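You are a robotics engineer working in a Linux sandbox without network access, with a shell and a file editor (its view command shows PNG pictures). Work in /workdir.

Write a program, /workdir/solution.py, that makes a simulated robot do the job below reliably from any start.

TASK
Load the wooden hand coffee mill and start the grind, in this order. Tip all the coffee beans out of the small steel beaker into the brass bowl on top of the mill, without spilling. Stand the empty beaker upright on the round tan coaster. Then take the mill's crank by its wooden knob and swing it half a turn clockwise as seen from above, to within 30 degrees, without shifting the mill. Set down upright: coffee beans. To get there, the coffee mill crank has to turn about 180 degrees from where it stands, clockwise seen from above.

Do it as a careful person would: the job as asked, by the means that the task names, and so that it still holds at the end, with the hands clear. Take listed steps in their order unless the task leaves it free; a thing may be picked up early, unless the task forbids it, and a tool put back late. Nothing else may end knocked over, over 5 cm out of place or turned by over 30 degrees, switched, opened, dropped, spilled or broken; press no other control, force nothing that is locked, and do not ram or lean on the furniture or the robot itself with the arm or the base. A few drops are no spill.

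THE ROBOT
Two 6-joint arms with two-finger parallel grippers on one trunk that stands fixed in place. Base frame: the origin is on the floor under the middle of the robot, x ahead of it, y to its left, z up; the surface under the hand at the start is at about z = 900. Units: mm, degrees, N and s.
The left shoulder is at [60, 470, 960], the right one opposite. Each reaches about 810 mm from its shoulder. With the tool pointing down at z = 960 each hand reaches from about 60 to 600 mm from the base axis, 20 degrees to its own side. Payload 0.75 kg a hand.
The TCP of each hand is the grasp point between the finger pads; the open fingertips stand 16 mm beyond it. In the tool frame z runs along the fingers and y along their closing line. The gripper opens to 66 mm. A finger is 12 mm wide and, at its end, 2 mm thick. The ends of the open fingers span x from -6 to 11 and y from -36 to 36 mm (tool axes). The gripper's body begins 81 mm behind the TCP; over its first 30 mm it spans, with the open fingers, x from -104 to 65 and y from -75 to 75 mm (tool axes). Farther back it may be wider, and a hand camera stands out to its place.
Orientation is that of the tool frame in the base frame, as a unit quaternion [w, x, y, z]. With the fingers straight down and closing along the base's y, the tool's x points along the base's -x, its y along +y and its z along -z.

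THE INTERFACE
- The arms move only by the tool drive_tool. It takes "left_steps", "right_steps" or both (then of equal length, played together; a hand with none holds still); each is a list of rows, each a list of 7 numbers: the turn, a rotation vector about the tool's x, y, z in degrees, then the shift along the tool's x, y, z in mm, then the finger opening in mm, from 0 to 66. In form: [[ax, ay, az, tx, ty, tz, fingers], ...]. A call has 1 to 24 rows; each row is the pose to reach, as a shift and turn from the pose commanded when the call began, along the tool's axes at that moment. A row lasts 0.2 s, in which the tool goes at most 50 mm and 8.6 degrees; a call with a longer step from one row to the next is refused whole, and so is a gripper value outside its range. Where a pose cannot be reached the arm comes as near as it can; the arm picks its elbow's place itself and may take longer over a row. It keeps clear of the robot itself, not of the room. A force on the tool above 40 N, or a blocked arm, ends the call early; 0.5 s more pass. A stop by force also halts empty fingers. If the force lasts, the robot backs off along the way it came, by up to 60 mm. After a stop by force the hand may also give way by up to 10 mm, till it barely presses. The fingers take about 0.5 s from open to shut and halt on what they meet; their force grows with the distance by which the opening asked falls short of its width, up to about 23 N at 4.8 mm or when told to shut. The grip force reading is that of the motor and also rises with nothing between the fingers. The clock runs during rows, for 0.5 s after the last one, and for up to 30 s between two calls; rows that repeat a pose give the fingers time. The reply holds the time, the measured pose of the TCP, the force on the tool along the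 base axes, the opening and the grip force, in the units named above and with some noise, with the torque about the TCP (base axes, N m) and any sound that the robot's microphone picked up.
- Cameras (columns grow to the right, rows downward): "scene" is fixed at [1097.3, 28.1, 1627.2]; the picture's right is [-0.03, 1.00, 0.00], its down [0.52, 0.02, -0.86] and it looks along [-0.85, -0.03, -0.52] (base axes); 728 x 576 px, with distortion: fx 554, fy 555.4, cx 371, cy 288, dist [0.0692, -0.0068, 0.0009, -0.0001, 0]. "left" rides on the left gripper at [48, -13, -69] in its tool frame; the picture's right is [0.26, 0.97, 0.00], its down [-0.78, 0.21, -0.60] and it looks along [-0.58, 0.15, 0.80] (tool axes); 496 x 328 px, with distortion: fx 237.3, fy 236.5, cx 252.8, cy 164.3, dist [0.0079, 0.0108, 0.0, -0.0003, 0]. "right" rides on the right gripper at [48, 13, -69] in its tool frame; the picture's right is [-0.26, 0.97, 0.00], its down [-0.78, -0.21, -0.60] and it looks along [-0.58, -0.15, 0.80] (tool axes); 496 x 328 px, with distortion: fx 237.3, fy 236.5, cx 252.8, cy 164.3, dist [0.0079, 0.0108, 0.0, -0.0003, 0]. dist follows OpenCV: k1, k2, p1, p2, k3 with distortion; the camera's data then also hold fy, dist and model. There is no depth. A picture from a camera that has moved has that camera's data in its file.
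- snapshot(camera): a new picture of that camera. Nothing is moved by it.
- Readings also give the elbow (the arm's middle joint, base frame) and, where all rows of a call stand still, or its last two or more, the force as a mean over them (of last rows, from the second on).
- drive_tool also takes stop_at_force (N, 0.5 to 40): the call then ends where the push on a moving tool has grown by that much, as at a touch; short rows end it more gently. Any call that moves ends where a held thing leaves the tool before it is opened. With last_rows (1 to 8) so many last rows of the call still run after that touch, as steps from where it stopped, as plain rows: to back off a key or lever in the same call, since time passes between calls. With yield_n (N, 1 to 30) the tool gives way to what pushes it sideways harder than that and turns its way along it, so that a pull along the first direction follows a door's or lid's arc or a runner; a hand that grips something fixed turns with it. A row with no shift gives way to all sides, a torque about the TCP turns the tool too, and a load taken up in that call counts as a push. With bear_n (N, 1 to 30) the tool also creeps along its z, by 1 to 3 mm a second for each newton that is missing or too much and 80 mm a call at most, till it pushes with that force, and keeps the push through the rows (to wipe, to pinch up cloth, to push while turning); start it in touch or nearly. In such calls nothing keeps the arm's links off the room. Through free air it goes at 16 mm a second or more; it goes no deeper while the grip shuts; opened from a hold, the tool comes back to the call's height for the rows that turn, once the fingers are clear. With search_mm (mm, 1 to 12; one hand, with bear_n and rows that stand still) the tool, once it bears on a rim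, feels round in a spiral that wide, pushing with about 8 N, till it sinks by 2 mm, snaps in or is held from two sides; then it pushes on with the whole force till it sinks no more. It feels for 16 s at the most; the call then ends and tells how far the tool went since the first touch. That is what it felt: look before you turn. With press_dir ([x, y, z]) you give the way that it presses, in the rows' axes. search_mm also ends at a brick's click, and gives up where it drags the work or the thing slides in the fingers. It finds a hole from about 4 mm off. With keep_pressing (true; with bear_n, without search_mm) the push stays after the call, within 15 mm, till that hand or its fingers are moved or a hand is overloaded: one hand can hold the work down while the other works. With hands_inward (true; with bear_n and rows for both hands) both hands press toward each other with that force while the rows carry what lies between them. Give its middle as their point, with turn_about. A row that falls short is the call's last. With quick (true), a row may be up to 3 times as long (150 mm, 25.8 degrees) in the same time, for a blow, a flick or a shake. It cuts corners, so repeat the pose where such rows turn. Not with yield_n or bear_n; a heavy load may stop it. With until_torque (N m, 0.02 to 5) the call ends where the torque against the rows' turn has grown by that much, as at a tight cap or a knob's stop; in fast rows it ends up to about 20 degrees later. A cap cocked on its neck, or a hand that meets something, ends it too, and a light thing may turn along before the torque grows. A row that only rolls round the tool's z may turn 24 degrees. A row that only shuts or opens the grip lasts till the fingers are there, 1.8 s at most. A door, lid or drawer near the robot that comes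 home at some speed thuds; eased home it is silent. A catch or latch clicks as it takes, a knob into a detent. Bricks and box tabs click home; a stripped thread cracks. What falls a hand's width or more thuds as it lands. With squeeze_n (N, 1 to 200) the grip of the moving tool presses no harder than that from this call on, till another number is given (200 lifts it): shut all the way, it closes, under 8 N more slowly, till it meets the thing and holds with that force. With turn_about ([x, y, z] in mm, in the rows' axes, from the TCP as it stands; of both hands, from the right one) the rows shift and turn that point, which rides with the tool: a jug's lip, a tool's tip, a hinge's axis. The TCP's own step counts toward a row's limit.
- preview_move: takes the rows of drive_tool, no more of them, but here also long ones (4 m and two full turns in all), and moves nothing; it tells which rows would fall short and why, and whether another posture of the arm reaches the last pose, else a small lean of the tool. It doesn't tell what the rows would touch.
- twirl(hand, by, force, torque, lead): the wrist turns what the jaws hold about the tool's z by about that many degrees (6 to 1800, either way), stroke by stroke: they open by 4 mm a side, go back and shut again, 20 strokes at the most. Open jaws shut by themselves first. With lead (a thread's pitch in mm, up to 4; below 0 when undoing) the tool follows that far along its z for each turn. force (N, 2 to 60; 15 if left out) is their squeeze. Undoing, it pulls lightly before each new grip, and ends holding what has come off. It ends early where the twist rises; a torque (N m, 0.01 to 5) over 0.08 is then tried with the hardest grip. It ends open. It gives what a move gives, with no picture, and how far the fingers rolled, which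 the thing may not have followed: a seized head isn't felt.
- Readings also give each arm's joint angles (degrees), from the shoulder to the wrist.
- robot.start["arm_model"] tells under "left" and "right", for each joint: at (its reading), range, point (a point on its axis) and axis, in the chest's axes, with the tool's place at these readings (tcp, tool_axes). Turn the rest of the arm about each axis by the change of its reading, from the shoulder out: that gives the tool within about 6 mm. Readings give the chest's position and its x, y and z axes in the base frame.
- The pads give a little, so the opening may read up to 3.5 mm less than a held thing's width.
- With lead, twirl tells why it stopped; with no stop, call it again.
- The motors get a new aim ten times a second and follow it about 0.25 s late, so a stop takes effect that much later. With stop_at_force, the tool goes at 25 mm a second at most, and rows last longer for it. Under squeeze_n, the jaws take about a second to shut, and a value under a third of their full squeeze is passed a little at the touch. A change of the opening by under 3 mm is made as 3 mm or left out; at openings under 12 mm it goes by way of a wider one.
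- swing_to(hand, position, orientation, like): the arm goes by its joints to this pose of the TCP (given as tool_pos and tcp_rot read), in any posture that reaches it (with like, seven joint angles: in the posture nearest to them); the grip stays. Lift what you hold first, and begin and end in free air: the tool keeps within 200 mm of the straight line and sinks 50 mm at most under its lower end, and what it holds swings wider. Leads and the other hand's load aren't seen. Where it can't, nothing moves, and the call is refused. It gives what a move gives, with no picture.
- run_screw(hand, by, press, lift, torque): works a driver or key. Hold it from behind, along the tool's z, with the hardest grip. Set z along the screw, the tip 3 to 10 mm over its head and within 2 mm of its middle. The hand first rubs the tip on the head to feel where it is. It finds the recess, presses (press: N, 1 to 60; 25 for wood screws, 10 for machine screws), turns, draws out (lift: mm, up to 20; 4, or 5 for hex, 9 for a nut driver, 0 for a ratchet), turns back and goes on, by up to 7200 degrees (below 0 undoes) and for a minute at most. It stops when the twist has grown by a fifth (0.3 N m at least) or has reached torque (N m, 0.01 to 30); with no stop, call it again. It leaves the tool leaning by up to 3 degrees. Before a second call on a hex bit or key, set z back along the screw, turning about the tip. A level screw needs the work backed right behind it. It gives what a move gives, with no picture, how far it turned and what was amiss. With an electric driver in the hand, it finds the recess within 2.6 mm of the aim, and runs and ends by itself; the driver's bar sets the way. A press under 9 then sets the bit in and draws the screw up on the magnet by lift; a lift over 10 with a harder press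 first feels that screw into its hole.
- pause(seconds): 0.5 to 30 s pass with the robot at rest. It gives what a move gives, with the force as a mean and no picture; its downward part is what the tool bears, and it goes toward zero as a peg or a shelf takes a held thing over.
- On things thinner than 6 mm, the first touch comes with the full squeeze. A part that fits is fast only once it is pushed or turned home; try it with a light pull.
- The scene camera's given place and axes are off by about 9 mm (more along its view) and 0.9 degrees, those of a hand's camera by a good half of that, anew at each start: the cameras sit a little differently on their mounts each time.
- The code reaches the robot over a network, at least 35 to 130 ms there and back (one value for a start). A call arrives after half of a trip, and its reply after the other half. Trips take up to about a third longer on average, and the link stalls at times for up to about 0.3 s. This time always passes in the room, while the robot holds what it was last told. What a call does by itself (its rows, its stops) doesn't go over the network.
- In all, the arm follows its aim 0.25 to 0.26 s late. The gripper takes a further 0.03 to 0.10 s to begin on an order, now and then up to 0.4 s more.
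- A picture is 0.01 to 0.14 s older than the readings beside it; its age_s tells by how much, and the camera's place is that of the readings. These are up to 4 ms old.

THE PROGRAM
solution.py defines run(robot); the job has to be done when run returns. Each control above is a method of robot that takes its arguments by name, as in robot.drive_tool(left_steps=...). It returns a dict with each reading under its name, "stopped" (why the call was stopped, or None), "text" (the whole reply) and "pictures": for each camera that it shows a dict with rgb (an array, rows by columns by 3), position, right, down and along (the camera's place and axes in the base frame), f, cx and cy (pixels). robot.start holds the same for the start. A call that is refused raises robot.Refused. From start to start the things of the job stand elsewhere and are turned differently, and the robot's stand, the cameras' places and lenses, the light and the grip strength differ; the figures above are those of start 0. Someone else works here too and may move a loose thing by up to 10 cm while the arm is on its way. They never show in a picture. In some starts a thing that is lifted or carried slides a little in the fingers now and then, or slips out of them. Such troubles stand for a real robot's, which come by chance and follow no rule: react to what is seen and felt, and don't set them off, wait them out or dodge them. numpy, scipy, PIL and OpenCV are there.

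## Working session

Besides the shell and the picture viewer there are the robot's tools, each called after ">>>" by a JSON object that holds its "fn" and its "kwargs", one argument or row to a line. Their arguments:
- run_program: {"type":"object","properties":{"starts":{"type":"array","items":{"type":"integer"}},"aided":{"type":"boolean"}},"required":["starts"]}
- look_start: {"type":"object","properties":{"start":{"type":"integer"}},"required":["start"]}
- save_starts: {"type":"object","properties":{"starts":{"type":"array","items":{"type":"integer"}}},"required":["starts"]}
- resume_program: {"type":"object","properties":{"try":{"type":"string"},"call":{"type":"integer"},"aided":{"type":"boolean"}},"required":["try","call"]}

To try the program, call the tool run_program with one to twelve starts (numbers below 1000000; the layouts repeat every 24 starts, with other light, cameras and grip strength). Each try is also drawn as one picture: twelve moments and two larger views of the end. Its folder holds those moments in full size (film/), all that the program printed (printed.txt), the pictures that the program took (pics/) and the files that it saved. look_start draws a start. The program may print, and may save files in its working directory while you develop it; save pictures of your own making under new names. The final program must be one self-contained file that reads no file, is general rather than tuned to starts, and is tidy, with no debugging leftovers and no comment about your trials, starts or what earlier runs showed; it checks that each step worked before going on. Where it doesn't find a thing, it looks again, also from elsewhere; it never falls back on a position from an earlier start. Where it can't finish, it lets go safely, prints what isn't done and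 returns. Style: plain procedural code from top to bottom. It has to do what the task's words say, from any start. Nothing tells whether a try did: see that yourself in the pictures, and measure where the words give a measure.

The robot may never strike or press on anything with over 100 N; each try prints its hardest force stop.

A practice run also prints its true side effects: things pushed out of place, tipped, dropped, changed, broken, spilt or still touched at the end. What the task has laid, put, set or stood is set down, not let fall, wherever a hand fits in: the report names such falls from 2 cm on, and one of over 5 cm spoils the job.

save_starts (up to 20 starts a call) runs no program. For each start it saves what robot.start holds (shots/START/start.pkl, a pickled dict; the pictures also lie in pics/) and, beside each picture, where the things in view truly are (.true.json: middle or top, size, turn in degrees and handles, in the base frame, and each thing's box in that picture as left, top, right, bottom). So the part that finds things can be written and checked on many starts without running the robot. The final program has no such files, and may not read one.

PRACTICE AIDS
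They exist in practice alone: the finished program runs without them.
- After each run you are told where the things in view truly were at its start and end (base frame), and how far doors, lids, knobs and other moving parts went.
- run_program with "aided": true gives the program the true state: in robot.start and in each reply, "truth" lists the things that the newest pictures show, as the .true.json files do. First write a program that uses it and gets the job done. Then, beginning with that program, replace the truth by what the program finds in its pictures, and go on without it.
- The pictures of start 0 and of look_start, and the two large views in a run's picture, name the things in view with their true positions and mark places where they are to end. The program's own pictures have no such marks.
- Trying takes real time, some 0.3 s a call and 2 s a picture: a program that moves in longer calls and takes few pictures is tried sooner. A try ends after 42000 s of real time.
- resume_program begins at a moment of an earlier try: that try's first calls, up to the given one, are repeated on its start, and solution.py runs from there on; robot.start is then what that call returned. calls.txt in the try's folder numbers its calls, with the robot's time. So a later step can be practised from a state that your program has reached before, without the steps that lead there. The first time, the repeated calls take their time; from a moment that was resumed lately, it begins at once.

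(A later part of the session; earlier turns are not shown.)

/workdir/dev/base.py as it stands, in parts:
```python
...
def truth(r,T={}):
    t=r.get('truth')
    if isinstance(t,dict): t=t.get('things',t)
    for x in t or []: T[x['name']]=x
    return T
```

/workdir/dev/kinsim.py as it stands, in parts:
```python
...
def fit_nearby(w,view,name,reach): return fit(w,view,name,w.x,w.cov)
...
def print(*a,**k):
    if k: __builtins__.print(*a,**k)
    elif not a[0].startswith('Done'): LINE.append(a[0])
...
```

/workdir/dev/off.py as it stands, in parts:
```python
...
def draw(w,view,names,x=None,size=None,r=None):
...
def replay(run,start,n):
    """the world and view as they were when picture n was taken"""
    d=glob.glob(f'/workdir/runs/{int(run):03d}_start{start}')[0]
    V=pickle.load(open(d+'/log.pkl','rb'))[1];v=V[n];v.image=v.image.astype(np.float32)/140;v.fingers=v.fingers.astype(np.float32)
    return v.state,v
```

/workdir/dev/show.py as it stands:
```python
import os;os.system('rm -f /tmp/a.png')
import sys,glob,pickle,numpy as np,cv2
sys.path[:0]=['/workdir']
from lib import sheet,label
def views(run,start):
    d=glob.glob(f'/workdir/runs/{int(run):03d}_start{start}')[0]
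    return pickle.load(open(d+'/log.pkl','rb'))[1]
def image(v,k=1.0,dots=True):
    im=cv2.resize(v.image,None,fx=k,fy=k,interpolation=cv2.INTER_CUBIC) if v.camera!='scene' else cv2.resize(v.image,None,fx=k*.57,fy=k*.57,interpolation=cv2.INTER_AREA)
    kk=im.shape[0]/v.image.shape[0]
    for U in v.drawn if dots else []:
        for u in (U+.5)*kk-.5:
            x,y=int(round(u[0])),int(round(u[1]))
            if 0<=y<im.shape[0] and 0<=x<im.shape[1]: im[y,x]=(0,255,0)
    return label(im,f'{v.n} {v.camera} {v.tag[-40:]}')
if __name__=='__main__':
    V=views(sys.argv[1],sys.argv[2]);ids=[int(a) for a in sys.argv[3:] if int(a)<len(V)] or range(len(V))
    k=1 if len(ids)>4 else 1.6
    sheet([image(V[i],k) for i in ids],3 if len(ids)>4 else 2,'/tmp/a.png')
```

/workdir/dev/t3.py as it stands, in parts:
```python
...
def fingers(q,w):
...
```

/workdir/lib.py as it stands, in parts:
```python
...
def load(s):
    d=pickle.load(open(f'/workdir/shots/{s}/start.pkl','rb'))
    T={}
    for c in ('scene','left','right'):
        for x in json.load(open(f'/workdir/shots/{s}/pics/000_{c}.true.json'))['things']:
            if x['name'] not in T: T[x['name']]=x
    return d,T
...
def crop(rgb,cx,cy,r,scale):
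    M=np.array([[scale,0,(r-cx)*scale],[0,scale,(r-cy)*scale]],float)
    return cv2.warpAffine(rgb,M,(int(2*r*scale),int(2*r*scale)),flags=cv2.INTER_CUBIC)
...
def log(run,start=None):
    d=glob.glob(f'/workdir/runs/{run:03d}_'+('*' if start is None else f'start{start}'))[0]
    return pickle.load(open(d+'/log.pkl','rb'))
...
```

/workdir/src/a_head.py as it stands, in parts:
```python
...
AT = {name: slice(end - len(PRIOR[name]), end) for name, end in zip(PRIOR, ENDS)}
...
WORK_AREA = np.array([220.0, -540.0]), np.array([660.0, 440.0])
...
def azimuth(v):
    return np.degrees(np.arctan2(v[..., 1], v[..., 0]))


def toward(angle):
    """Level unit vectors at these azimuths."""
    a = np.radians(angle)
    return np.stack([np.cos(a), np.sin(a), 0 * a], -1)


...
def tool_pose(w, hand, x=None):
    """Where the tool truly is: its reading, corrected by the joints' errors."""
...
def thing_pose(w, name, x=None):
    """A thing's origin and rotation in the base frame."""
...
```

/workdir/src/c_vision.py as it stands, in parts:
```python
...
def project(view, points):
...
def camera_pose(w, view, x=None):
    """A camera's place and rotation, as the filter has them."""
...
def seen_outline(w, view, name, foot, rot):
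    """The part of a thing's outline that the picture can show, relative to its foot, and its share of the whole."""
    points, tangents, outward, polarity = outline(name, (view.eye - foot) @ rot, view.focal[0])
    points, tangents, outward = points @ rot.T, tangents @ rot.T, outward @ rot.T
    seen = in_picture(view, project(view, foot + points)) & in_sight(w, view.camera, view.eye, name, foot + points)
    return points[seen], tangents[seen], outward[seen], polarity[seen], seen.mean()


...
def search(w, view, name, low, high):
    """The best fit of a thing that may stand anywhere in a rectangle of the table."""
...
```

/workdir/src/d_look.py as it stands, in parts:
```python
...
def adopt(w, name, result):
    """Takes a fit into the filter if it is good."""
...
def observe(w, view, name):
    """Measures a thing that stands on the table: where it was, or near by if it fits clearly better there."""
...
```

```bash
cd /workdir && cat dev/off.py; cat > dev/t27.py <<'EOF'
"""the knob in the tool's frame at the grip and at the end of each stroke"""
exec(open('/workdir/dev/off.py').read())
for a in sys.argv[1:]:
    r,s=a.split(':');d=glob.glob(f'/workdir/runs/{int(r):03d}_start{s}')[0]
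    L,V=pickle.load(open(d+'/log.pkl','rb'));print('==',a)
    snaps=[i for i,(n,kw,r) in enumerate(L) if n=='snapshot']
    for k,v in enumerate(V):
        if v.tag.endswith('/stroke') and V[k-1].tag.endswith('/stroke') and k+1<len(V):
            i=snaps[k];w=v.state;h=v.camera
            before=[t for t in L[i][2]['truth'] if 'crank' in t['name']][0]['now']
            after=[t for t in L[snaps[k+1]][2]['truth'] if 'crank' in t['name']]
            after=after[0]['now'] if after else np.nan
            a0=w.x[AT['crank']][0];out=[]
            for j,da in ((i+1,0),(i+2,0),(i+3,after-before)):
                if L[j][0]!='drive_tool': continue
                w.reply=L[j][2];p,R=tool_pose(w,h)
                knob=thing_pose(w,'mill')[0]+70*toward(a0-da)
                # where the knob's axis crosses the tool's y-z plane
                t=-((knob-p)@R[:,0])/R[2,0];c=(knob+t*Z-p)@R
                out.append(f"y{c[1]:5.1f} z{c[2]:5.1f} h{t:4.0f} w{w.reply[h+'_width']}")
            move=toward(a0-90)@R
            print(h[0],f'{a0:5.0f} +{after-before:3.0f} head{azimuth(R[:,2]):4.0f} pitch{-np.degrees(np.arcsin(R[2,2])):3.0f} push{move[2]:5.2f} |',' | '.join(out),'STOP' if L[i+3][2].get('stopped') else '')
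EOF
python dev/t27.py 20:9 20:18 20:20 20:16 20:10 20:19 18:1
```

```text
import sys; sys.path[:0]=['/workdir']
from lib import *
import glob,time
for f in sorted(glob.glob('/workdir/src/*.py')): exec(compile(open(f).read(),f,'exec'))
np.set_printoptions(precision=1,suppress=True,linewidth=170)
class Fake:
    def __init__(s,d): s.d=d;s.start=d
    def snapshot(s,camera): return s.d
def blank(d):
    w=SimpleNamespace(robot=Fake(d),reply=d,x=np.zeros(ENDS[-1]),cov=np.diag(np.concatenate(list(PRIOR.values()))**2),known=set(),holder=None,grasp=None,pictured={h:read_joints(d,h) for h in HANDS})
    return w
def draw(w,view,names,x=None,size=None,r=None):
    x=w.x if x is None else x
    view.eye,view.rot=camera_pose(w,view,x);U=[]
    for n in names:
        foot,rot=thing_pose(w,n,x);U.append(project(view,foot+seen_outline(w,view,n,foot,rot)[0]))
    U=np.vstack(U);rgb=np.clip(view.image*140,0,255).astype(np.uint8)
    if size is None or not len(U):
        im=rgb.copy();V=U
    else:
        c=(U.max(0)+U.min(0))/2;r=r or (U.max(0)-U.min(0)).max()/2+10;k=size/2/r;im=crop(rgb,c[0],c[1],r,k);V=(U-c+r)*k
    for u in V: cv2.circle(im,(int(round(u[0])),int(round(u[1]))),1,(0,255,0),-1)
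    return im
import pickle
def replay(run,start,n):
    """the world and view as they were when picture n was taken"""
    d=glob.glob(f'/workdir/runs/{int(run):03d}_start{start}')[0]
    V=pickle.load(open(d+'/log.pkl','rb'))[1];v=V[n];v.image=v.image.astype(np.float32)/140;v.fingers=v.fingers.astype(np.float32)
    return v.state,v
== 20:9
l    31 + 17 head -36 pitch 24 push 0.85 | y  1.7 z  2.3 h 235 w65.5 | y  1.1 z  0.1 h 237 w23.4 | y  0.4 z -5.0 h 233 w20.7 STOP
l    15 +  4 head -29 pitch 19 push 0.65 | y  3.5 z  3.1 h 235 w65.7 | y  1.4 z  0.3 h 237 w22.8 | y  1.5 z -2.7 h 232 w21.1 STOP
l    10 +  4 head -27 pitch 19 push 0.56 | y  0.7 z  3.9 h 233 w65.7 | y  0.3 z  2.3 h 235 w23.4 | y  0.8 z -1.2 h 230 w22.1 STOP
l     6 +  2 head -33 pitch 19 push 0.60 | y  1.3 z  2.4 h 233 w66.0 | y  0.1 z  1.2 h 234 w22.9 | y  0.7 z -3.0 h 232 w20.6 STOP
l     4 +  2 head -34 pitch 19 push 0.58 | y  1.1 z  2.3 h 234 w66.0 | y  0.1 z  1.3 h 235 w22.9 | y  0.8 z -3.0 h 232 w20.8 STOP
l     1 +  4 head -34 pitch 19 push 0.55 | y  1.5 z  1.9 h 234 w66.0 | y  0.6 z  0.5 h 235 w22.6 | y  1.0 z -2.7 h 230 w21.1 STOP
l   358 +  4 head -45 pitch 19 push 0.64 | y  0.7 z  3.5 h 233 w65.5 | y  0.2 z  2.2 h 234 w23.4 | y  0.8 z -2.9 h 233 w21.0 STOP
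r   354 + 24 head   8 pitch 13 push-0.22 | y -0.6 z  2.9 h 233 w65.5 | y  0.4 z  1.7 h 236 w22.6 | y  0.1 z  2.0 h 233 w22.8 
r   330 + 40 head   7 pitch 28 push-0.52 | y  0.7 z  2.1 h 234 w65.8 | y -0.6 z  0.4 h 235 w23.2 | y -0.3 z  2.7 h 232 w23.6 
r   289 + 33 head  20 pitch 38 push-0.78 | y  0.7 z -0.2 h 236 w65.8 | y -0.2 z -3.4 h 239 w23.6 | y -0.5 z  7.6 h 226 w23.8 
r   256 + 41 head  25 pitch 43 push-0.57 | y  1.7 z  0.6 h 236 w66.0 | y  1.7 z -2.7 h 239 w23.4 | y -0.4 z  3.3 h 230 w23.6 
== 20:18
l    46 + 30 head -42 pitch 29 push 0.87 | y  3.6 z  4.2 h 235 w66.0 | y  2.0 z -0.1 h 237 w22.6 | y  3.3 z-10.6 h 235 w19.9 STOP
l    16 + 24 head -41 pitch 24 push 0.77 | y  1.8 z  1.5 h 235 w66.0 | y  1.2 z -0.0 h 237 w22.9 | y  0.8 z -4.3 h 233 w20.8 STOP
l   352 +  2 head -40 pitch 23 push 0.48 | y  1.9 z  1.6 h 235 w66.0 | y  0.5 z  0.4 h 236 w23.4 | y  0.8 z -1.4 h 235 w21.8 STOP
l   350 +  5 head -53 pitch 19 push 0.64 | y -1.4 z  2.7 h 235 w66.0 | y -0.1 z  1.3 h 236 w22.9 | y  1.0 z -3.1 h 232 w21.0 STOP
l   345 +  4 head -55 pitch 14 push 0.62 | y  0.1 z  2.5 h 235 w65.8 | y  0.4 z  1.4 h 235 w22.6 | y  0.2 z -0.6 h 233 w20.8 STOP
l   342 + 17 head -70 pitch 18 push 0.75 | y -0.0 z  2.2 h 235 w66.0 | y  0.3 z  1.2 h 235 w23.1 | y  0.4 z -1.5 h 232 w21.1 
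r   325 + 34 head   4 pitch 28 push-0.56 | y -0.7 z  1.3 h 234 w66.0 | y -0.6 z -0.2 h 234 w23.4 | y -0.6 z  0.7 h 231 w23.7 
r   291 + 31 head  39 pitch 34 push-0.79 | y  1.1 z  0.6 h 235 w66.0 | y  0.8 z -2.5 h 238 w23.2 | y  0.9 z  4.8 h 228 w23.8 
r   260 + 31 head  45 pitch 38 push-0.46 | y  1.7 z  2.3 h 235 w65.8 | y  2.5 z -0.6 h 238 w23.6 | y -0.1 z  4.4 h 229 w23.7 
== 20:20
l    49 +  3 head -27 pitch 14 push 0.94 | y -0.7 z  4.4 h 235 w66.0 | y -0.8 z  3.2 h 236 w22.6 | y -0.4 z -2.1 h 231 w20.6 STOP
l    47 +  3 head -27 pitch 14 push 0.93 | y -0.0 z  2.9 h 234 w66.0 | y -0.0 z  1.9 h 234 w22.8 | y  0.1 z -2.1 h 229 w20.8 STOP
l    44 +  2 head -29 pitch 14 push 0.93 | y  0.6 z  1.7 h 236 w65.7 | y -0.3 z  0.9 h 234 w21.8 | y  0.3 z -5.9 h 232 w20.2 STOP
l    41 + -1 head -24 pitch 14 push 0.88 | y -1.0 z  1.9 h 235 w66.0 | y -0.4 z  1.3 h 235 w22.0 | y -0.2 z -1.9 h 233 w20.8 STOP
l    41 + 12 head -31 pitch  9 push 0.94 | y  0.7 z  2.1 h 234 w66.0 | y -0.1 z  0.6 h 233 w20.8 | y  0.3 z -7.8 h 229 w19.5 STOP
r    31 + 21 head  46 pitch 13 push-0.26 | y  1.0 z  2.9 h 234 w65.6 | y  0.6 z  1.6 h 236 w23.1 | y  0.8 z  0.7 h 232 w22.9 
r    10 + 22 head  22 pitch 19 push-0.20 | y  1.6 z  3.9 h 234 w65.5 | y  0.6 z  2.8 h 235 w23.5 | y  2.1 z  2.0 h 231 w23.5 
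r   348 + 39 head   0 pitch 24 push-0.20 | y  0.8 z  3.0 h 235 w66.0 | y -0.0 z  2.0 h 235 w23.5 | y  0.9 z  3.1 h 231 w23.8 
r   308 + 37 head -21 pitch 14 push-0.50 | y -1.6 z  3.0 h 235 w65.5 | y  0.1 z  1.4 h 235 w23.6 | y  0.1 z  7.9 h 226 w23.8 
r   273 + 41 head  18 pitch 38 push-0.76 | y  2.3 z  1.8 h 236 w66.0 | y  1.2 z -0.7 h 239 w23.4 | y  0.8 z  5.2 h 227 w23.8 
== 20:16
r    48 + 22 head  57 pitch 13 push-0.16 | y  0.6 z  3.5 h 235 w65.7 | y  0.9 z  1.7 h 236 w22.8 | y  0.2 z  0.9 h 235 w22.8 
r    26 + 39 head  14 pitch 28 push 0.17 | y  0.7 z  2.2 h 235 w66.0 | y -0.8 z  0.7 h 237 w23.4 | y -0.2 z  1.7 h 235 w23.4 
r   348 + 42 head -15 pitch 19 push 0.04 | y -1.2 z  2.9 h 235 w66.0 | y -0.4 z  1.1 h 238 w22.8 | y -0.1 z -1.8 h 228 w21.4 STOP
r   304 + 36 head  56 pitch 18 push-0.88 | y  1.1 z  3.6 h 233 w65.7 | y  1.9 z  2.9 h 233 w23.8 | y  0.7 z  6.2 h 229 w23.8 
r   270 + 39 head  40 pitch 43 push-0.56 | y  0.6 z  1.4 h 234 w65.3 | y  1.4 z -0.3 h 233 w23.4 | y -1.1 z  4.1 h 228 w23.8 
== 20:10
r    41 + 24 head  50 pitch  9 push-0.15 | y  1.2 z  2.5 h 237 w65.9 | y  1.7 z  1.1 h 235 w22.2 | y  0.4 z  1.1 h 231 w22.6 
r    17 + 22 head  29 pitch 19 push-0.21 | y -0.1 z  2.4 h 236 w65.5 | y  0.1 z  0.8 h 236 w23.3 | y  1.2 z  1.7 h 231 w23.7 
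r   355 + 33 head   2 pitch 23 push-0.12 | y  0.3 z  2.4 h 236 w65.5 | y  0.5 z  1.6 h 237 w23.7 | y -0.2 z  3.4 h 231 w23.7 
r   323 + 51 head -13 pitch 34 push-0.33 | y  1.6 z  2.9 h 235 w65.9 | y -0.2 z  0.9 h 236 w23.7 | y -0.2 z  6.3 h 227 w24.1 
r   272 + 49 head   6 pitch 44 push-0.72 | y  1.9 z -0.1 h 239 w65.9 | y  1.0 z -2.8 h 241 w23.7 | y  0.5 z  4.4 h 229 w23.7 
== 20:19
l    41 + 55 head -48 pitch 39 push 0.78 | y  1.9 z  0.5 h 233 w65.9 | y  2.8 z -2.5 h 236 w23.3 | y  1.6 z -4.5 h 234 w22.9 
l   346 + 62 head -75 pitch 34 push 0.72 | y  2.2 z  3.0 h 235 w65.9 | y  1.4 z  0.5 h 238 w23.7 | y -3.3 z  0.4 h 231 w23.7 
l   284 + 64 head -96 pitch 39 push 0.27 | y  0.9 z -0.8 h 237 w65.9 | y -0.2 z -2.9 h 240 w22.9 | y -2.1 z -2.6 h 235 w23.7 
== 18:1
r    79 +  7 head  40 pitch 23 push 0.58 | y -0.3 z  0.8 h 236 w65.7 | y -0.1 z -0.0 h 238 w22.3 | y -0.9 z -2.5 h 235 w20.8 STOP
r    70 + 15 head  15 pitch 13 push 0.79 | y  0.4 z  3.2 h 235 w65.5 | y -0.1 z  1.9 h 236 w20.7 | y  1.2 z  0.2 h 233 w20.7 
r    57 + 20 head  35 pitch 29 push 0.32 | y  0.9 z  2.5 h 235 w65.7 | y -0.9 z  0.6 h 235 w22.6 | y  0.3 z -1.4 h 228 w21.8 
r    37 +  6 head  57 pitch 24 push-0.31 | y  0.1 z  3.3 h 234 w65.8 | y -0.7 z  1.5 h 236 w23.2 | y -0.6 z -0.0 h 232 w22.5 STOP
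r    31 + 44 head  11 pitch 28 push 0.30 | y  0.4 z  2.8 h 235 w66.0 | y -0.1 z  0.8 h 237 w23.1 | y  0.3 z  0.5 h 234 w23.1 
r   347 + 45 head -10 pitch 29 push-0.05 | y -0.2 z  2.6 h 236 w65.5 | y -0.2 z  0.8 h 238 w23.4 | y  0.1 z  2.0 h 232 w23.4 
r   301 + 39 head  53 pitch 18 push-0.88 | y  1.1 z  4.3 h 234 w66.0 | y  1.8 z  2.9 h 235 w23.4 | y  1.7 z  4.8 h 231 w23.6 
```

```bash
cd /workdir && for s in 17 10 16; do echo == $s; ./lg 20 $s | awk '/stand_on_coaster\/check_hold/ {p=1} /inspect_mill/ {if (p) exit} p' | grep -v poor | grep -v set_down/shift ; done; echo == 20; ./lg 20 20 | awk '/stand_on_coaster\/check_hold/ {p=1} /inspect_mill/ {if (p) exit} p' | grep -v poor; cat runs/020_start20/printed.txt
```

```text
== 17
 picture 24 left stand_on_coaster/check_hold
 adopt cup q0.78 sh0.84 su0 at [483.7 105.5 961.1] moved [ 0.1 -0.1 -0. ] err [-6.3 -5.5 0.6] tilt 0/1 [ 0. -1.1 -0.1 -1.3 -0.2 1.6]
105 t167.1 look/travel/swing r n0 pos[ 302. -55. 1124.1] q[ 73 7 79 -36 72 -10] w65.5 g0.0
106 t168.2 look/travel/swing r n0 pos[ 337.7 5. 1074.6] q[ 71 21 69 -36 68 -9] w65.5 g0.0
 picture 25 right stand_on_coaster/inspect/look
 adopt coaster q0.85 sh1.00 su4 at [485.5 106.5 900. ] moved [0.9 0.7 0. ] err [-12.5 4.5 0.5] 
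 FAIL cup q0.00 sh0.76 su34 at [484.6 105.5 962. ] moved [0. 0. 0.] err [-6.4 -5.5 0.5] tilt 0/1 [ 0. -1.1 -0.1 -1.3 -0.3 1.6]
109 t171.1 rest/travel/swing r n0 pos[ 302.2 -55.2 1124.8] q[ 73 7 79 -36 72 -10] w65.5 g0.0
110 t173.4 rest/travel/swing r n0 pos[ 305.6 -468.9 1161.2] q[ -2 -20 90 3 107 1] w65.5 g0.0
111 t174.2 stand_on_coaster/set_down/glide l n1 pos[ 500.9 122.1 1002.3] q[-38 12 108 0 -5 -7] w54.8 g27.5
121 t186.4 stand_on_coaster/set_down/set_fingers l n4 pos[503. 125.7 948.5] q[-38 18 112 -2 -15 -6] w65.5 g0.0
123 t191.0 look/travel/swing l n0 pos[ 397.5 205.8 1025.1] q[-38 -13 134 1 -5 -8] w65.5 g0.0
124 t192.9 look/travel/swing l n0 pos[ 436.6 186.9 1090.1] q[-25 -3 102 -43 46 -86] w65.5 g0.0
 picture 26 left stand_on_coaster/inspect/look
 adopt cup q0.75 sh1.00 su6 at [487. 107.4 907.1] moved [ 0.4 -0.6 0.1] err [-5. -5.6 -0.4] tilt 0/0 
 adopt coaster q0.62 sh0.71 su0 at [491.1 96.3 900. ] moved [ 6. -10.2 0. ] err [-6.9 -5.7 -0.5] 
127 t197.0 rest/travel/swing l n0 pos[ 297.7 471.5 1160. ] q[ 2 -18 90 -2 111 -6] w65.5 g0.0
128 t199.3 look/travel/swing r n0 pos[ 423.3 -146.6 1213.2] q[ 32 7 61 26 78 109] w65.5 g0.0
== 10
 picture 19 right stand_on_coaster/check_hold
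 adopt cup q0.91 sh0.55 su1 at [476.3 129.8 964.7] moved [-0.7 -0.9 0.8] err [3.9 0.6 1.2] tilt 2/3 [ 0.1 -6.4 -0.1 -1.3 0.3 -5.8]
73 t118.6 look/travel/swing l n0 pos[ 395.7 228.4 1074.4] q[-34 -7 100 -4 60 47] w65.9 g0.1
 picture 20 left stand_on_coaster/inspect/look
 FAIL coaster q0.54 sh0.88 su1 at [477.4 128.2 900. ] moved [0. 0. 0.] err [-0.6 5.2 0.5] 
76 t121.2 look/travel/swing l n0 pos[ 388.5 237.1 1081.1] q[-34 -9 100 -4 61 47] w65.9 g0.0
 picture 21 left stand_on_coaster/inspect/look
 adopt coaster q0.80 sh0.88 su4 at [491.7 116.5 900. ] moved [ 14.3 -11.7 0. ] err [13.7 -6.5 0.5] 
 adopt cup q0.81 sh0.92 su3 at [477.1 130.2 968.9] moved [-0.8 0.7 4.1] err [3.9 1.3 5.4] tilt 3/3 [ 0.1 -6.4 -0.2 -1.4 0.3 -5.9]
79 t124.8 rest/travel/swing l n0 pos[ 299.5 468.1 1157.7] q[ 0 -19 91 0 109 -2] w65.9 g0.1
80 t126.0 stand_on_coaster/set_down/glide r n3 pos[ 496.4 116.2 1001.7] q[ 59 51 38 -35 39 43] w52.9 g16.1
89 t135.9 stand_on_coaster/set_down/set_fingers r n4 pos[498.6 115. 949.6] q[ 59 52 47 -45 31 54] w65.9 g0.0
91 t140.5 look/travel/swing r n0 pos[ 411. 23.2 1034.7] q[ 63 20 87 -60 29 72] w65.9 g0.1
92 t142.7 look/travel/swing r n0 pos[ 431.2 36.8 1086.1] q[ 51 23 67 13 40 141] w65.9 g0.0
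 picture 22 right stand_on_coaster/inspect/look
 adopt cup q0.78 sh1.00 su2 at [489.5 116.2 907.1] moved [-0.6 -0.8 0.1] err [ 4.5 1.2 -0.4] tilt 0/0 
 adopt coaster q0.65 sh0.73 su5 at [485.9 120.9 900. ] moved [-2.6 3.4 0. ] err [ 7.9 -2.1 -0.5] 
95 t146.0 rest/travel/swing r n0 pos[ 391. -18.9 1135.1] q[ 51 9 78 12 42 142] w65.9 g0.1
96 t148.6 rest/travel/swing r n0 pos[ 294.5 -471.9 1160.8] q[ 0 -19 90 -1 111 2] w65.9 g0.0
97 t150.9 look/travel/swing r n0 pos[ 472. -132.2 1193.5] q[ 31 13 58 25 71 107] w65.9 g0.0
== 16
 picture 20 right stand_on_coaster/check_hold
 adopt cup q0.92 sh0.58 su0 at [314.4 89.2 961.2] moved [-0. 0. -0.] err [-5.6 -2.7 -2.3] tilt 0/0 [ 0. -0.2 -0.1 -1.3 0.4 0.7]
74 t117.3 look/travel/swing l n0 pos[ 256.5 184.7 1077.3] q[-50 -20 112 -11 60 12] w66.0 g0.0
 picture 21 left stand_on_coaster/inspect/look
 adopt coaster q0.80 sh0.88 su3 at [322.9 78.9 900. ] moved [ 7.8 -9.4 0. ] err [ 1.9 -10.1 0.5] 
 adopt cup q0.86 sh0.96 su6 at [315.6 90.4 967.7] moved [-0.5 1.4 4.5] err [-5.2 -2.9 3.2] tilt 1/0 [ 0.1 -0.1 -0.1 -1.3 0.4 0.7]
77 t120.8 rest/travel/swing l n0 pos[ 305.3 469.3 1158.1] q[ 0 -20 91 0 107 0] w66.0 g0.0
78 t122.0 stand_on_coaster/set_down/glide r n3 pos[ 328.1 78.2 1011.4] q[ 63 20 97 -22 -5 22] w54.5 g33.0
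88 t132.8 stand_on_coaster/set_down/set_fingers r n4 pos[332.3 76.3 960.4] q[ 63 25 100 -5 -14 5] w65.7 g0.0
90 t137.4 look/travel/swing r n0 pos[ 273.5 -43.3 1033.2] q[ 64 -5 126 3 -9 -2] w65.7 g0.0
91 t139.3 look/travel/swing r n0 pos[ 298.8 -6. 1108.2] q[53 5 90 37 45 89] w65.7 g0.0
 picture 22 right stand_on_coaster/inspect/look
 adopt cup q0.78 sh1.00 su1 at [321.9 80.7 907.1] moved [-0.2 0.1 0.1] err [-5.1 -2.3 -0.4] tilt 0/0 
 adopt coaster q0.71 sh0.73 su4 at [318.3 83.9 900. ] moved [-1.7 2.3 0. ] err [-2.7 -5.1 -0.5] 
94 t143.3 rest/travel/swing r n0 pos[ 304.3 -463.7 1159.1] q[ -1 -20 91 3 107 -2] w65.7 g0.0
95 t146.1 look/travel/swing r n0 pos[ 431.5 -73.3 1219.8] q[ 43 16 48 12 74 144] w65.7 g0.0
== 20
 picture 20 right stand_on_coaster/check_hold
 adopt cup q0.87 sh0.85 su0 at [419. 72.1 960.9] moved [ 0. -0. -0.] err [-1.1 -0.1 -2.6] tilt 0/0 [ 0.3 -0.1 -0.5 -0.3 -0.3 0.8]
72 t116.7 look/travel/swing l n0 pos[ 376.2 195. 1077.6] q[-25 -1 97 -38 71 23] w66.0 g0.1
 picture 21 left stand_on_coaster/inspect/look
 adopt coaster q0.61 sh0.90 su3 at [421.9 69.5 900. ] moved [ 0.3 -0.5 0. ] err [ 1.9 -4.5 0.5] 
 adopt cup q0.91 sh0.83 su4 at [420.2 72.6 965.2] moved [ 0.7 -0.1 2.6] err [-1.2 0.3 1.7] tilt 1/1 [ 0.3 -0. -0.5 -0.3 -0.2 0.8]
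75 t120.1 rest/travel/swing l n0 pos[ 298.5 464. 1159.7] q[ 1 -20 91 -4 108 1] w66.0 g0.0
76 t121.5 stand_on_coaster/set_down/glide r n4 pos[ 425.4 66.3 1008.3] q[56 27 85 7 2 -5] w54.7 g22.5
77 t123.5 stand_on_coaster/travel/swing r n0 pos[ 425.3 66.7 1009.6] q[56 27 85 7 1 -6] w54.7 g22.6
78 t124.5 stand_on_coaster/travel/swing r n0 pos[ 425. 66.6 1008.5] q[56 27 86 7 0 -6] w54.7 g22.4
 picture 22 right stand_on_coaster/check_hold
 adopt cup q0.87 sh0.85 su0 at [420.4 70.2 960.5] moved [-0. -0. -0.] err [-1.7 0.2 2. ] tilt 0/0 [ 0.3 -0. -0.5 -0.3 -0.2 0.8]
81 t128.0 look/travel/swing l n0 pos[ 377. 194.8 1075.8] q[-25 -1 97 -38 71 22] w66.0 g0.1
 picture 23 left stand_on_coaster/inspect/look
 adopt coaster q0.85 sh0.85 su3 at [423.4 63.6 900. ] moved [ 1.6 -5.6 0. ] err [ 3.4 -10.4 0.5] 
 adopt cup q0.92 sh0.85 su5 at [420.5 70.3 961.1] moved [ 0.2 -0.2 1.3] err [-1.8 0.4 3.6] tilt 0/0 [ 0.3 0.1 -0.5 -0.3 -0.2 0.8]
84 t131.3 rest/travel/swing l n0 pos[ 299.2 463.9 1158.4] q[ 1 -20 92 -4 108 0] w66.0 g0.0
85 t133.0 stand_on_coaster/set_down/glide r n6 pos[ 425.7 65.3 1003. ] q[56 27 86 5 0 -3] w54.7 g22.7
86 t134.8 set_down/shift/glide r n6 pos[426.9 64.9 993.3] q[56 28 87 -9 -2 11] w54.7 g22.1
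87 t136.2 set_down/shift/glide r n4 pos[427.1 64.9 980.7] q[ 55 29 88 -11 -4 13] w54.7 g22.2
88 t137.7 set_down/shift/glide r n4 pos[429.4 62.9 968.9] q[55 30 89 -3 -6 4] w54.7 g22.9
89 t139.0 set_down/shift/glide r n3 pos[428.6 62. 958.2] q[55 31 90 -2 -7 4] w54.7 g22.9
90 t140.0 set_down/shift/glide r n2 pos[429.1 61.9 955.7] q[55 31 90 -1 -8 3] w54.7 g22.6
91 t141.0 set_down/shift/glide r n2 pos[429.2 62. 955.7] q[55 31 90 -1 -8 3] w54.7 g23.0
92 t141.9 set_down/shift/glide r n2 pos[429.2 62.7 955.5] q[55 31 90 -1 -9 2] w54.7 g22.9
93 t142.9 set_down/shift/glide r n2 pos[428.6 62.3 955.7] q[55 31 90 -4 -8 6] w54.6 g23.2
94 t144.3 stand_on_coaster/set_down/set_fingers r n4 pos[429.1 61.3 954.6] q[55 31 90 -2 -8 4] w65.6 g0.0
95 t147.3 set_down/shift/glide r n12 pos[393.9 8.6 979.3] q[ 55 18 106 -1 -11 3] w65.6 g0.1
96 t148.8 look/travel/swing r n0 pos[ 352.7 -47. 1028.5] q[ 55 2 118 2 -7 0] w65.6 g0.1
97 t151.3 look/travel/swing r n0 pos[ 378.3 -12.7 1080.1] q[ 52 8 91 21 29 132] w65.6 g0.0
 picture 24 right stand_on_coaster/inspect/look
 adopt cup q0.79 sh1.00 su2 at [422.7 66.6 907.1] moved [-0.6 -0.4 0.1] err [ 0.7 -0.4 -0.4] tilt 0/0 
 adopt coaster q0.70 sh0.73 su3 at [421.2 69.8 900. ] moved [-1.1 1.7 0. ] err [ 1.2 -4.2 -0.5] 
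100 t155.7 rest/travel/swing r n0 pos[ 300. -464.4 1158.6] q[ 0 -19 91 2 109 -1] w65.6 g0.0
101 t158.0 look/travel/swing r n0 pos[ 493.6 -119.3 1188.1] q[ 30 18 54 27 70 105] w65.6 g0.1
Trouble while trying to stand the beaker on the coaster: the right arm cannot reach.
Done: the beans are in the mill, the beaker stands on the coaster and the crank is turned.
```

```bash
cd /workdir && cat dev/multi.py; python dev/multi.py 20:16:21,22 20:10:20,21 20:17:25,26 20:20:21,23
```

```text
import sys; sys.path[:0]=['/workdir/dev']
from show import *
ims=[]
for a in sys.argv[1:]:
    r,s,*ids=a.split(':');V=views(r,s)
    for i in ids[0].split(','): ims.append(image(V[int(i)],1))
sheet(ims,3,'/tmp/a.png')
```

View /tmp/a.png

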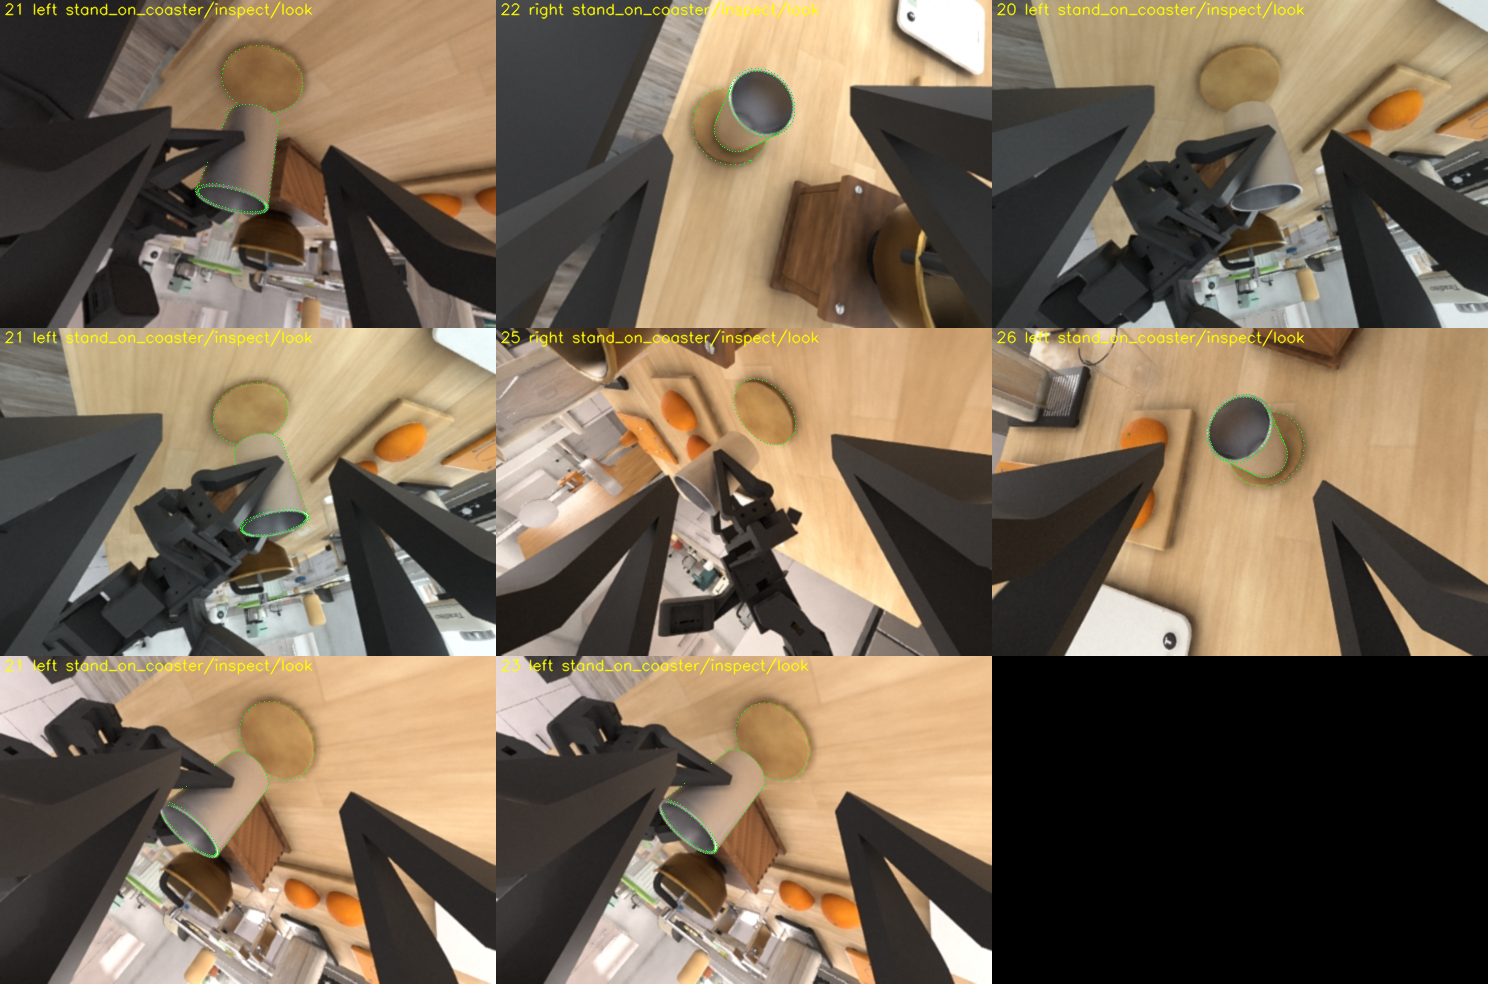

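```bash
cd /workdir && cat > dev/t28.py <<'EOF'
exec(open('/workdir/dev/off.py').read())
ims=[]
for a in sys.argv[1:]:
    r,s,n=a.split(':');w,v=replay(r,s,int(n))
    pts=v.drawn[0] if 'coaster' in v.tag and len(v.drawn) else None
    res=search(w,v,'coaster',w.x[AT['coaster']]-40,w.x[AT['coaster']]+40)
    near=fit_nearby(w,v,'coaster',20)
    print(a,'near',round(near.quality,2),near.x[AT['coaster']],'search',round(res.quality,2),res.x[AT['coaster']],'prior',w.x[AT['coaster']],v.truth['coaster']['centre'],v.truth['coaster']['size'])
    for rr in (None,near,res):
        im=draw(w,v,['coaster'],(rr or res).x,400,55)
        if rr is None:
            v.eye,v.rot=camera_pose(w,v,res.x);foot,rot=thing_pose(w,'coaster',res.x);U=project(v,foot+seen_outline(w,v,'coaster',foot,rot)[0]);c=(U.max(0)+U.min(0))/2
            im=crop(np.clip(v.image*140,0,255).astype(np.uint8),c[0],c[1],55,400/110)
        ims.append(im[:399,:399])
cv2.imwrite('/tmp/a.png',np.vstack([np.hstack(ims[i:i+3]) for i in range(0,len(ims),3)])[...,::-1])
EOF
python dev/t28.py 20:16:21 20:10:21 20:17:25
```

```text
20:16:21 near 0.62 [315.   88.3] search 0.54 [316.3  91.6] prior [315.2  88.3] [321.0, 89.0, 903.0] [94.0, 94.0, 7.0]
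20:10:21 near 0.63 [478.3 128.3] search 0.62 [485.7 126.2] prior [477.4 128.2] [478.0, 123.0, 903.0] [94.0, 94.0, 7.0]
20:17:25 near 0.85 [485.5 106.5] search 0.89 [496.1 103.9] prior [484.6 105.7] [498.0, 102.0, 903.0] [94.0, 94.0, 7.0]
```

View /tmp/a.png

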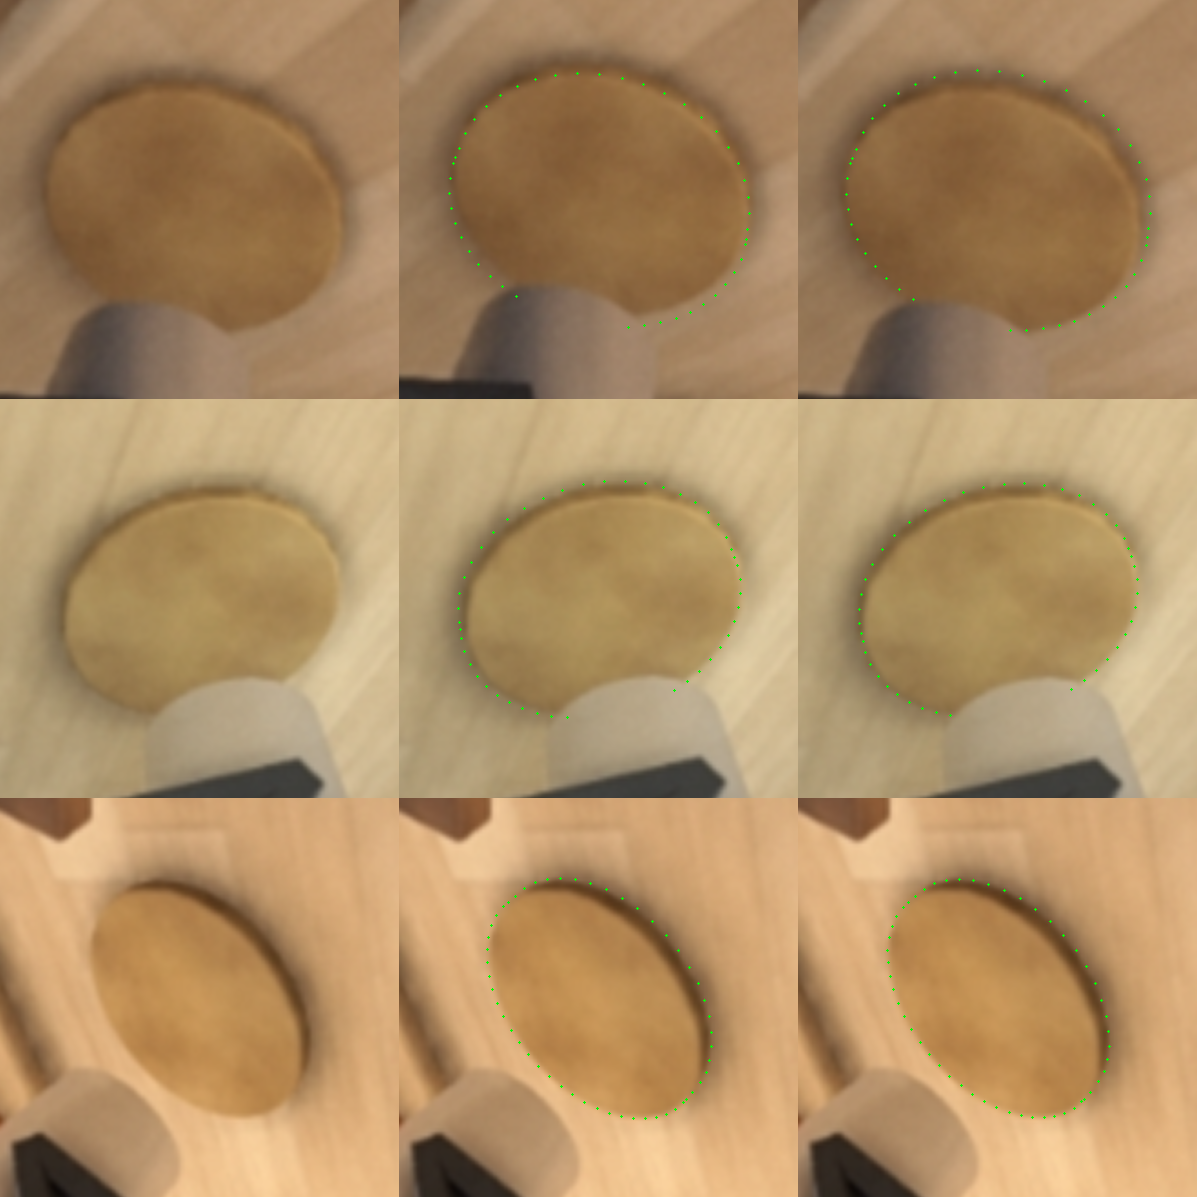

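```bash
cd /workdir && cat > dev/t29.py <<'EOF'
"""replays the coaster's pictures with the present code"""
exec(open('/workdir/dev/off.py').read())
exec(sys.argv[2] if len(sys.argv)>2 else '')
from multiprocessing import Pool
def job(d):
    out=[]
    for v in pickle.load(open(d+'/log.pkl','rb'))[1]:
        w=v.state;v.image=v.image.astype(np.float32)/140;v.fingers=v.fingers.astype(np.float32)
        def err(n): 
            t=v.truth[{'cup':'coffee bean cup','coaster':'coaster','mill':'coffee mill'}[n]];f,r=thing_pose(w,n);return (f+r[:,2]*{'mill':92,'cup':42.5,'coaster':3.5}[n]-t['centre'])[:2]
        if v.tag=='stand_on_coaster/inspect/look':
            if w.holder:
                q=fit_nearby(w,v,'coaster',20).quality;ok=observe(w,v,'coaster');adopt(w,'cup',fit_nearby(w,v,'cup',15));kind='held'
            else:
                observe(w,v,'cup');q=fit_nearby(w,v,'coaster',20).quality;ok=observe(w,v,'coaster');kind='stands'
            out.append((kind,np.linalg.norm(err('coaster')-err('cup')),q,ok,f"{d.split('/')[-1]}:{v.n}"))
        if v.tag=='inspect_mill/inspect/look' and v.n<6 and 'crank' not in w.known:
            observe(w,v,'mill');ok=observe(w,v,'coaster')
            if ok: out.append(('first',np.linalg.norm(err('coaster')-err('mill')),fit_nearby(w,v,'coaster',20).quality,ok,f"{d.split('/')[-1]}:{v.n}"))
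        if v.camera=='scene' and v.n==2:
            r=search(w,v,'coaster',*WORK_AREA);ok=adopt(w,'coaster',r);out.append(('scene',np.linalg.norm(err('coaster')-err('mill')) if ok else 0,r.quality,ok,f"{d.split('/')[-1]}:{v.n}"))
    return out
D=[d for d in sorted(glob.glob('/workdir/runs/0[1-9]*_start*')) if int(d.split('/')[-1][:3]) in eval(sys.argv[1])]
with Pool(8) as p: R=sum(p.map(job,D),[])
for kind in ('scene','first','held','stands'):
    r=[a for a in R if a[0]==kind];e=np.array([a[1] for a in r]);q=np.sort([a[2] for a in r])
    print(kind,len(r),'fails',sum(not a[3] for a in r),'err mean %.1f'%e.mean(),'worst',[(round(float(a[1]),1),a[4][4:]) for a in sorted(r,key=lambda a:-a[1])[:4]],'q',(100*q[:4]).round(0),'median %.2f'%np.median(q))
EOF
nproc; time OMP_NUM_THREADS=1 OPENBLAS_NUM_THREADS=1 python dev/t29.py 18,19,20
```

```text
2
scene 21 fails 1 err mean 2.7 worst [(6.8, 'start1:2'), (5.8, 'start5:2'), (5.6, 'start2:2'), (4.0, 'start20:2')] q [43. 58. 61. 63.] median 0.78
first 12 fails 0 err mean 2.7 worst [(9.0, 'start17:3'), (5.2, 'start2:3'), (2.7, 'start19:3'), (2.5, 'start15:3')] q [57. 61. 61. 64.] median 0.68
held 25 fails 1 err mean 5.0 worst [(18.3, 'start7:13'), (11.7, 'start17:25'), (10.6, 'start10:21'), (8.9, 'start15:20')] q [54. 56. 57. 60.] median 0.68
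stands 22 fails 2 err mean 2.1 worst [(4.1, 'start7:19'), (4.1, 'start5:13'), (4.0, 'start7:14'), (3.7, 'start2:23')] q [43. 46. 48. 51.] median 0.63
real	0m35.866s
user	1m6.817s
sys	0m3.345s
```

```bash
cd /workdir && export OMP_NUM_THREADS=1 OPENBLAS_NUM_THREADS=1; sed -i 's/Pool(8)/Pool(2)/' dev/t29.py; for cfg in "46.5,0,0" "46.5,-1,0" "46.5,-1,1" "45.5,0,0"; do echo "== $cfg"; python dev/t29.py 18,19,20 "
RR,POL,FOOT=$cfg
_o=outline
def outline(name,eye,focal):
    if name!='coaster': return _o(name,eye,focal)
    out=toward(np.arange(0,360,7.5));near=out@eye>47
    P=[RR*out+7*Z];T=[np.cross(Z,out)];O=[out];S=[np.where((out@eye>47+0.2*eye[2]),POL,0)]
    if FOOT: P.append(47*out[near]);T.append(T[0][near]);O.append(out[near]);S.append(np.ones(near.sum()))
    return np.vstack(P),np.vstack(T),np.vstack(O),np.concatenate(S)
"; done
```

```text
== 46.5,0,0
scene 21 fails 1 err mean 2.3 worst [(7.5, 'start1:2'), (4.8, 'start10:2'), (3.5, 'start19:2'), (2.6, 'start11:2')] q [40. 69. 73. 73.] median 0.84
first 13 fails 0 err mean 3.3 worst [(13.1, 'start11:3'), (8.9, 'start17:3'), (3.0, 'start6:3'), (3.0, 'start6:3')] q [56. 63. 66. 69.] median 0.71
held 25 fails 0 err mean 2.2 worst [(11.6, 'start17:25'), (6.0, 'start6:14'), (4.3, 'start20:23'), (3.1, 'start12:36')] q [64. 67. 69. 72.] median 0.78
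stands 22 fails 2 err mean 3.2 worst [(18.2, 'start7:14'), (12.9, 'start17:26'), (3.6, 'start20:24'), (3.5, 'start12:37')] q [44. 47. 49. 56.] median 0.63
== 46.5,-1,0
scene 21 fails 0 err mean 2.5 worst [(7.3, 'start1:2'), (4.7, 'start10:2'), (3.8, 'start14:2'), (3.4, 'start19:2')] q [70. 70. 72. 73.] median 0.83
first 13 fails 0 err mean 3.3 worst [(13.1, 'start11:3'), (8.9, 'start17:3'), (3.0, 'start6:3'), (3.0, 'start6:3')] q [56. 63. 66. 69.] median 0.71
held 25 fails 0 err mean 2.1 worst [(11.6, 'start17:25'), (6.0, 'start6:14'), (4.3, 'start20:23'), (3.1, 'start5:12')] q [68. 69. 72. 75.] median 0.80
stands 22 fails 0 err mean 1.0 worst [(2.1, 'start8:12'), (1.8, 'start7:19'), (1.6, 'start17:26'), (1.5, 'start13:27')] q [30. 39. 43. 53.] median 0.64
== 46.5,-1,1
scene 21 fails 1 err mean 2.1 worst [(6.4, 'start1:2'), (4.3, 'start10:2'), (3.0, 'start13:2'), (2.9, 'start19:2')] q [34. 64. 69. 70.] median 0.82
first 12 fails 0 err mean 1.9 worst [(4.8, 'start6:3'), (2.9, 'start17:3'), (2.7, 'start10:3'), (2.7, 'start6:3')] q [57. 57. 59. 61.] median 0.63
held 25 fails 0 err mean 2.2 worst [(11.6, 'start17:25'), (6.2, 'start6:14'), (4.2, 'start20:23'), (3.5, 'start5:12')] q [56. 56. 59. 60.] median 0.66
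stands 22 fails 7 err mean 2.3 worst [(18.2, 'start7:14'), (6.0, 'start14:23'), (4.7, 'start7:19'), (3.2, 'start5:13')] q [ 0. 42. 42. 45.] median 0.58
== 45.5,0,0
scene 21 fails 1 err mean 2.6 worst [(8.9, 'start1:2'), (5.3, 'start10:2'), (4.3, 'start19:2'), (3.4, 'start11:2')] q [41. 61. 68. 73.] median 0.81
first 15 fails 0 err mean 3.4 worst [(14.4, 'start11:3'), (9.2, 'start17:3'), (5.4, 'start2:3'), (4.2, 'start6:3')] q [56. 60. 66. 67.] median 0.76
held 25 fails 0 err mean 3.3 worst [(11.7, 'start17:25'), (7.4, 'start11:21'), (6.9, 'start5:12'), (5.4, 'start14:22')] q [54. 55. 56. 57.] median 0.77
stands 22 fails 2 err mean 3.5 worst [(18.2, 'start7:14'), (9.5, 'start17:26'), (6.6, 'start7:19'), (6.0, 'start14:23')] q [44. 50. 54. 55.] median 0.63
```

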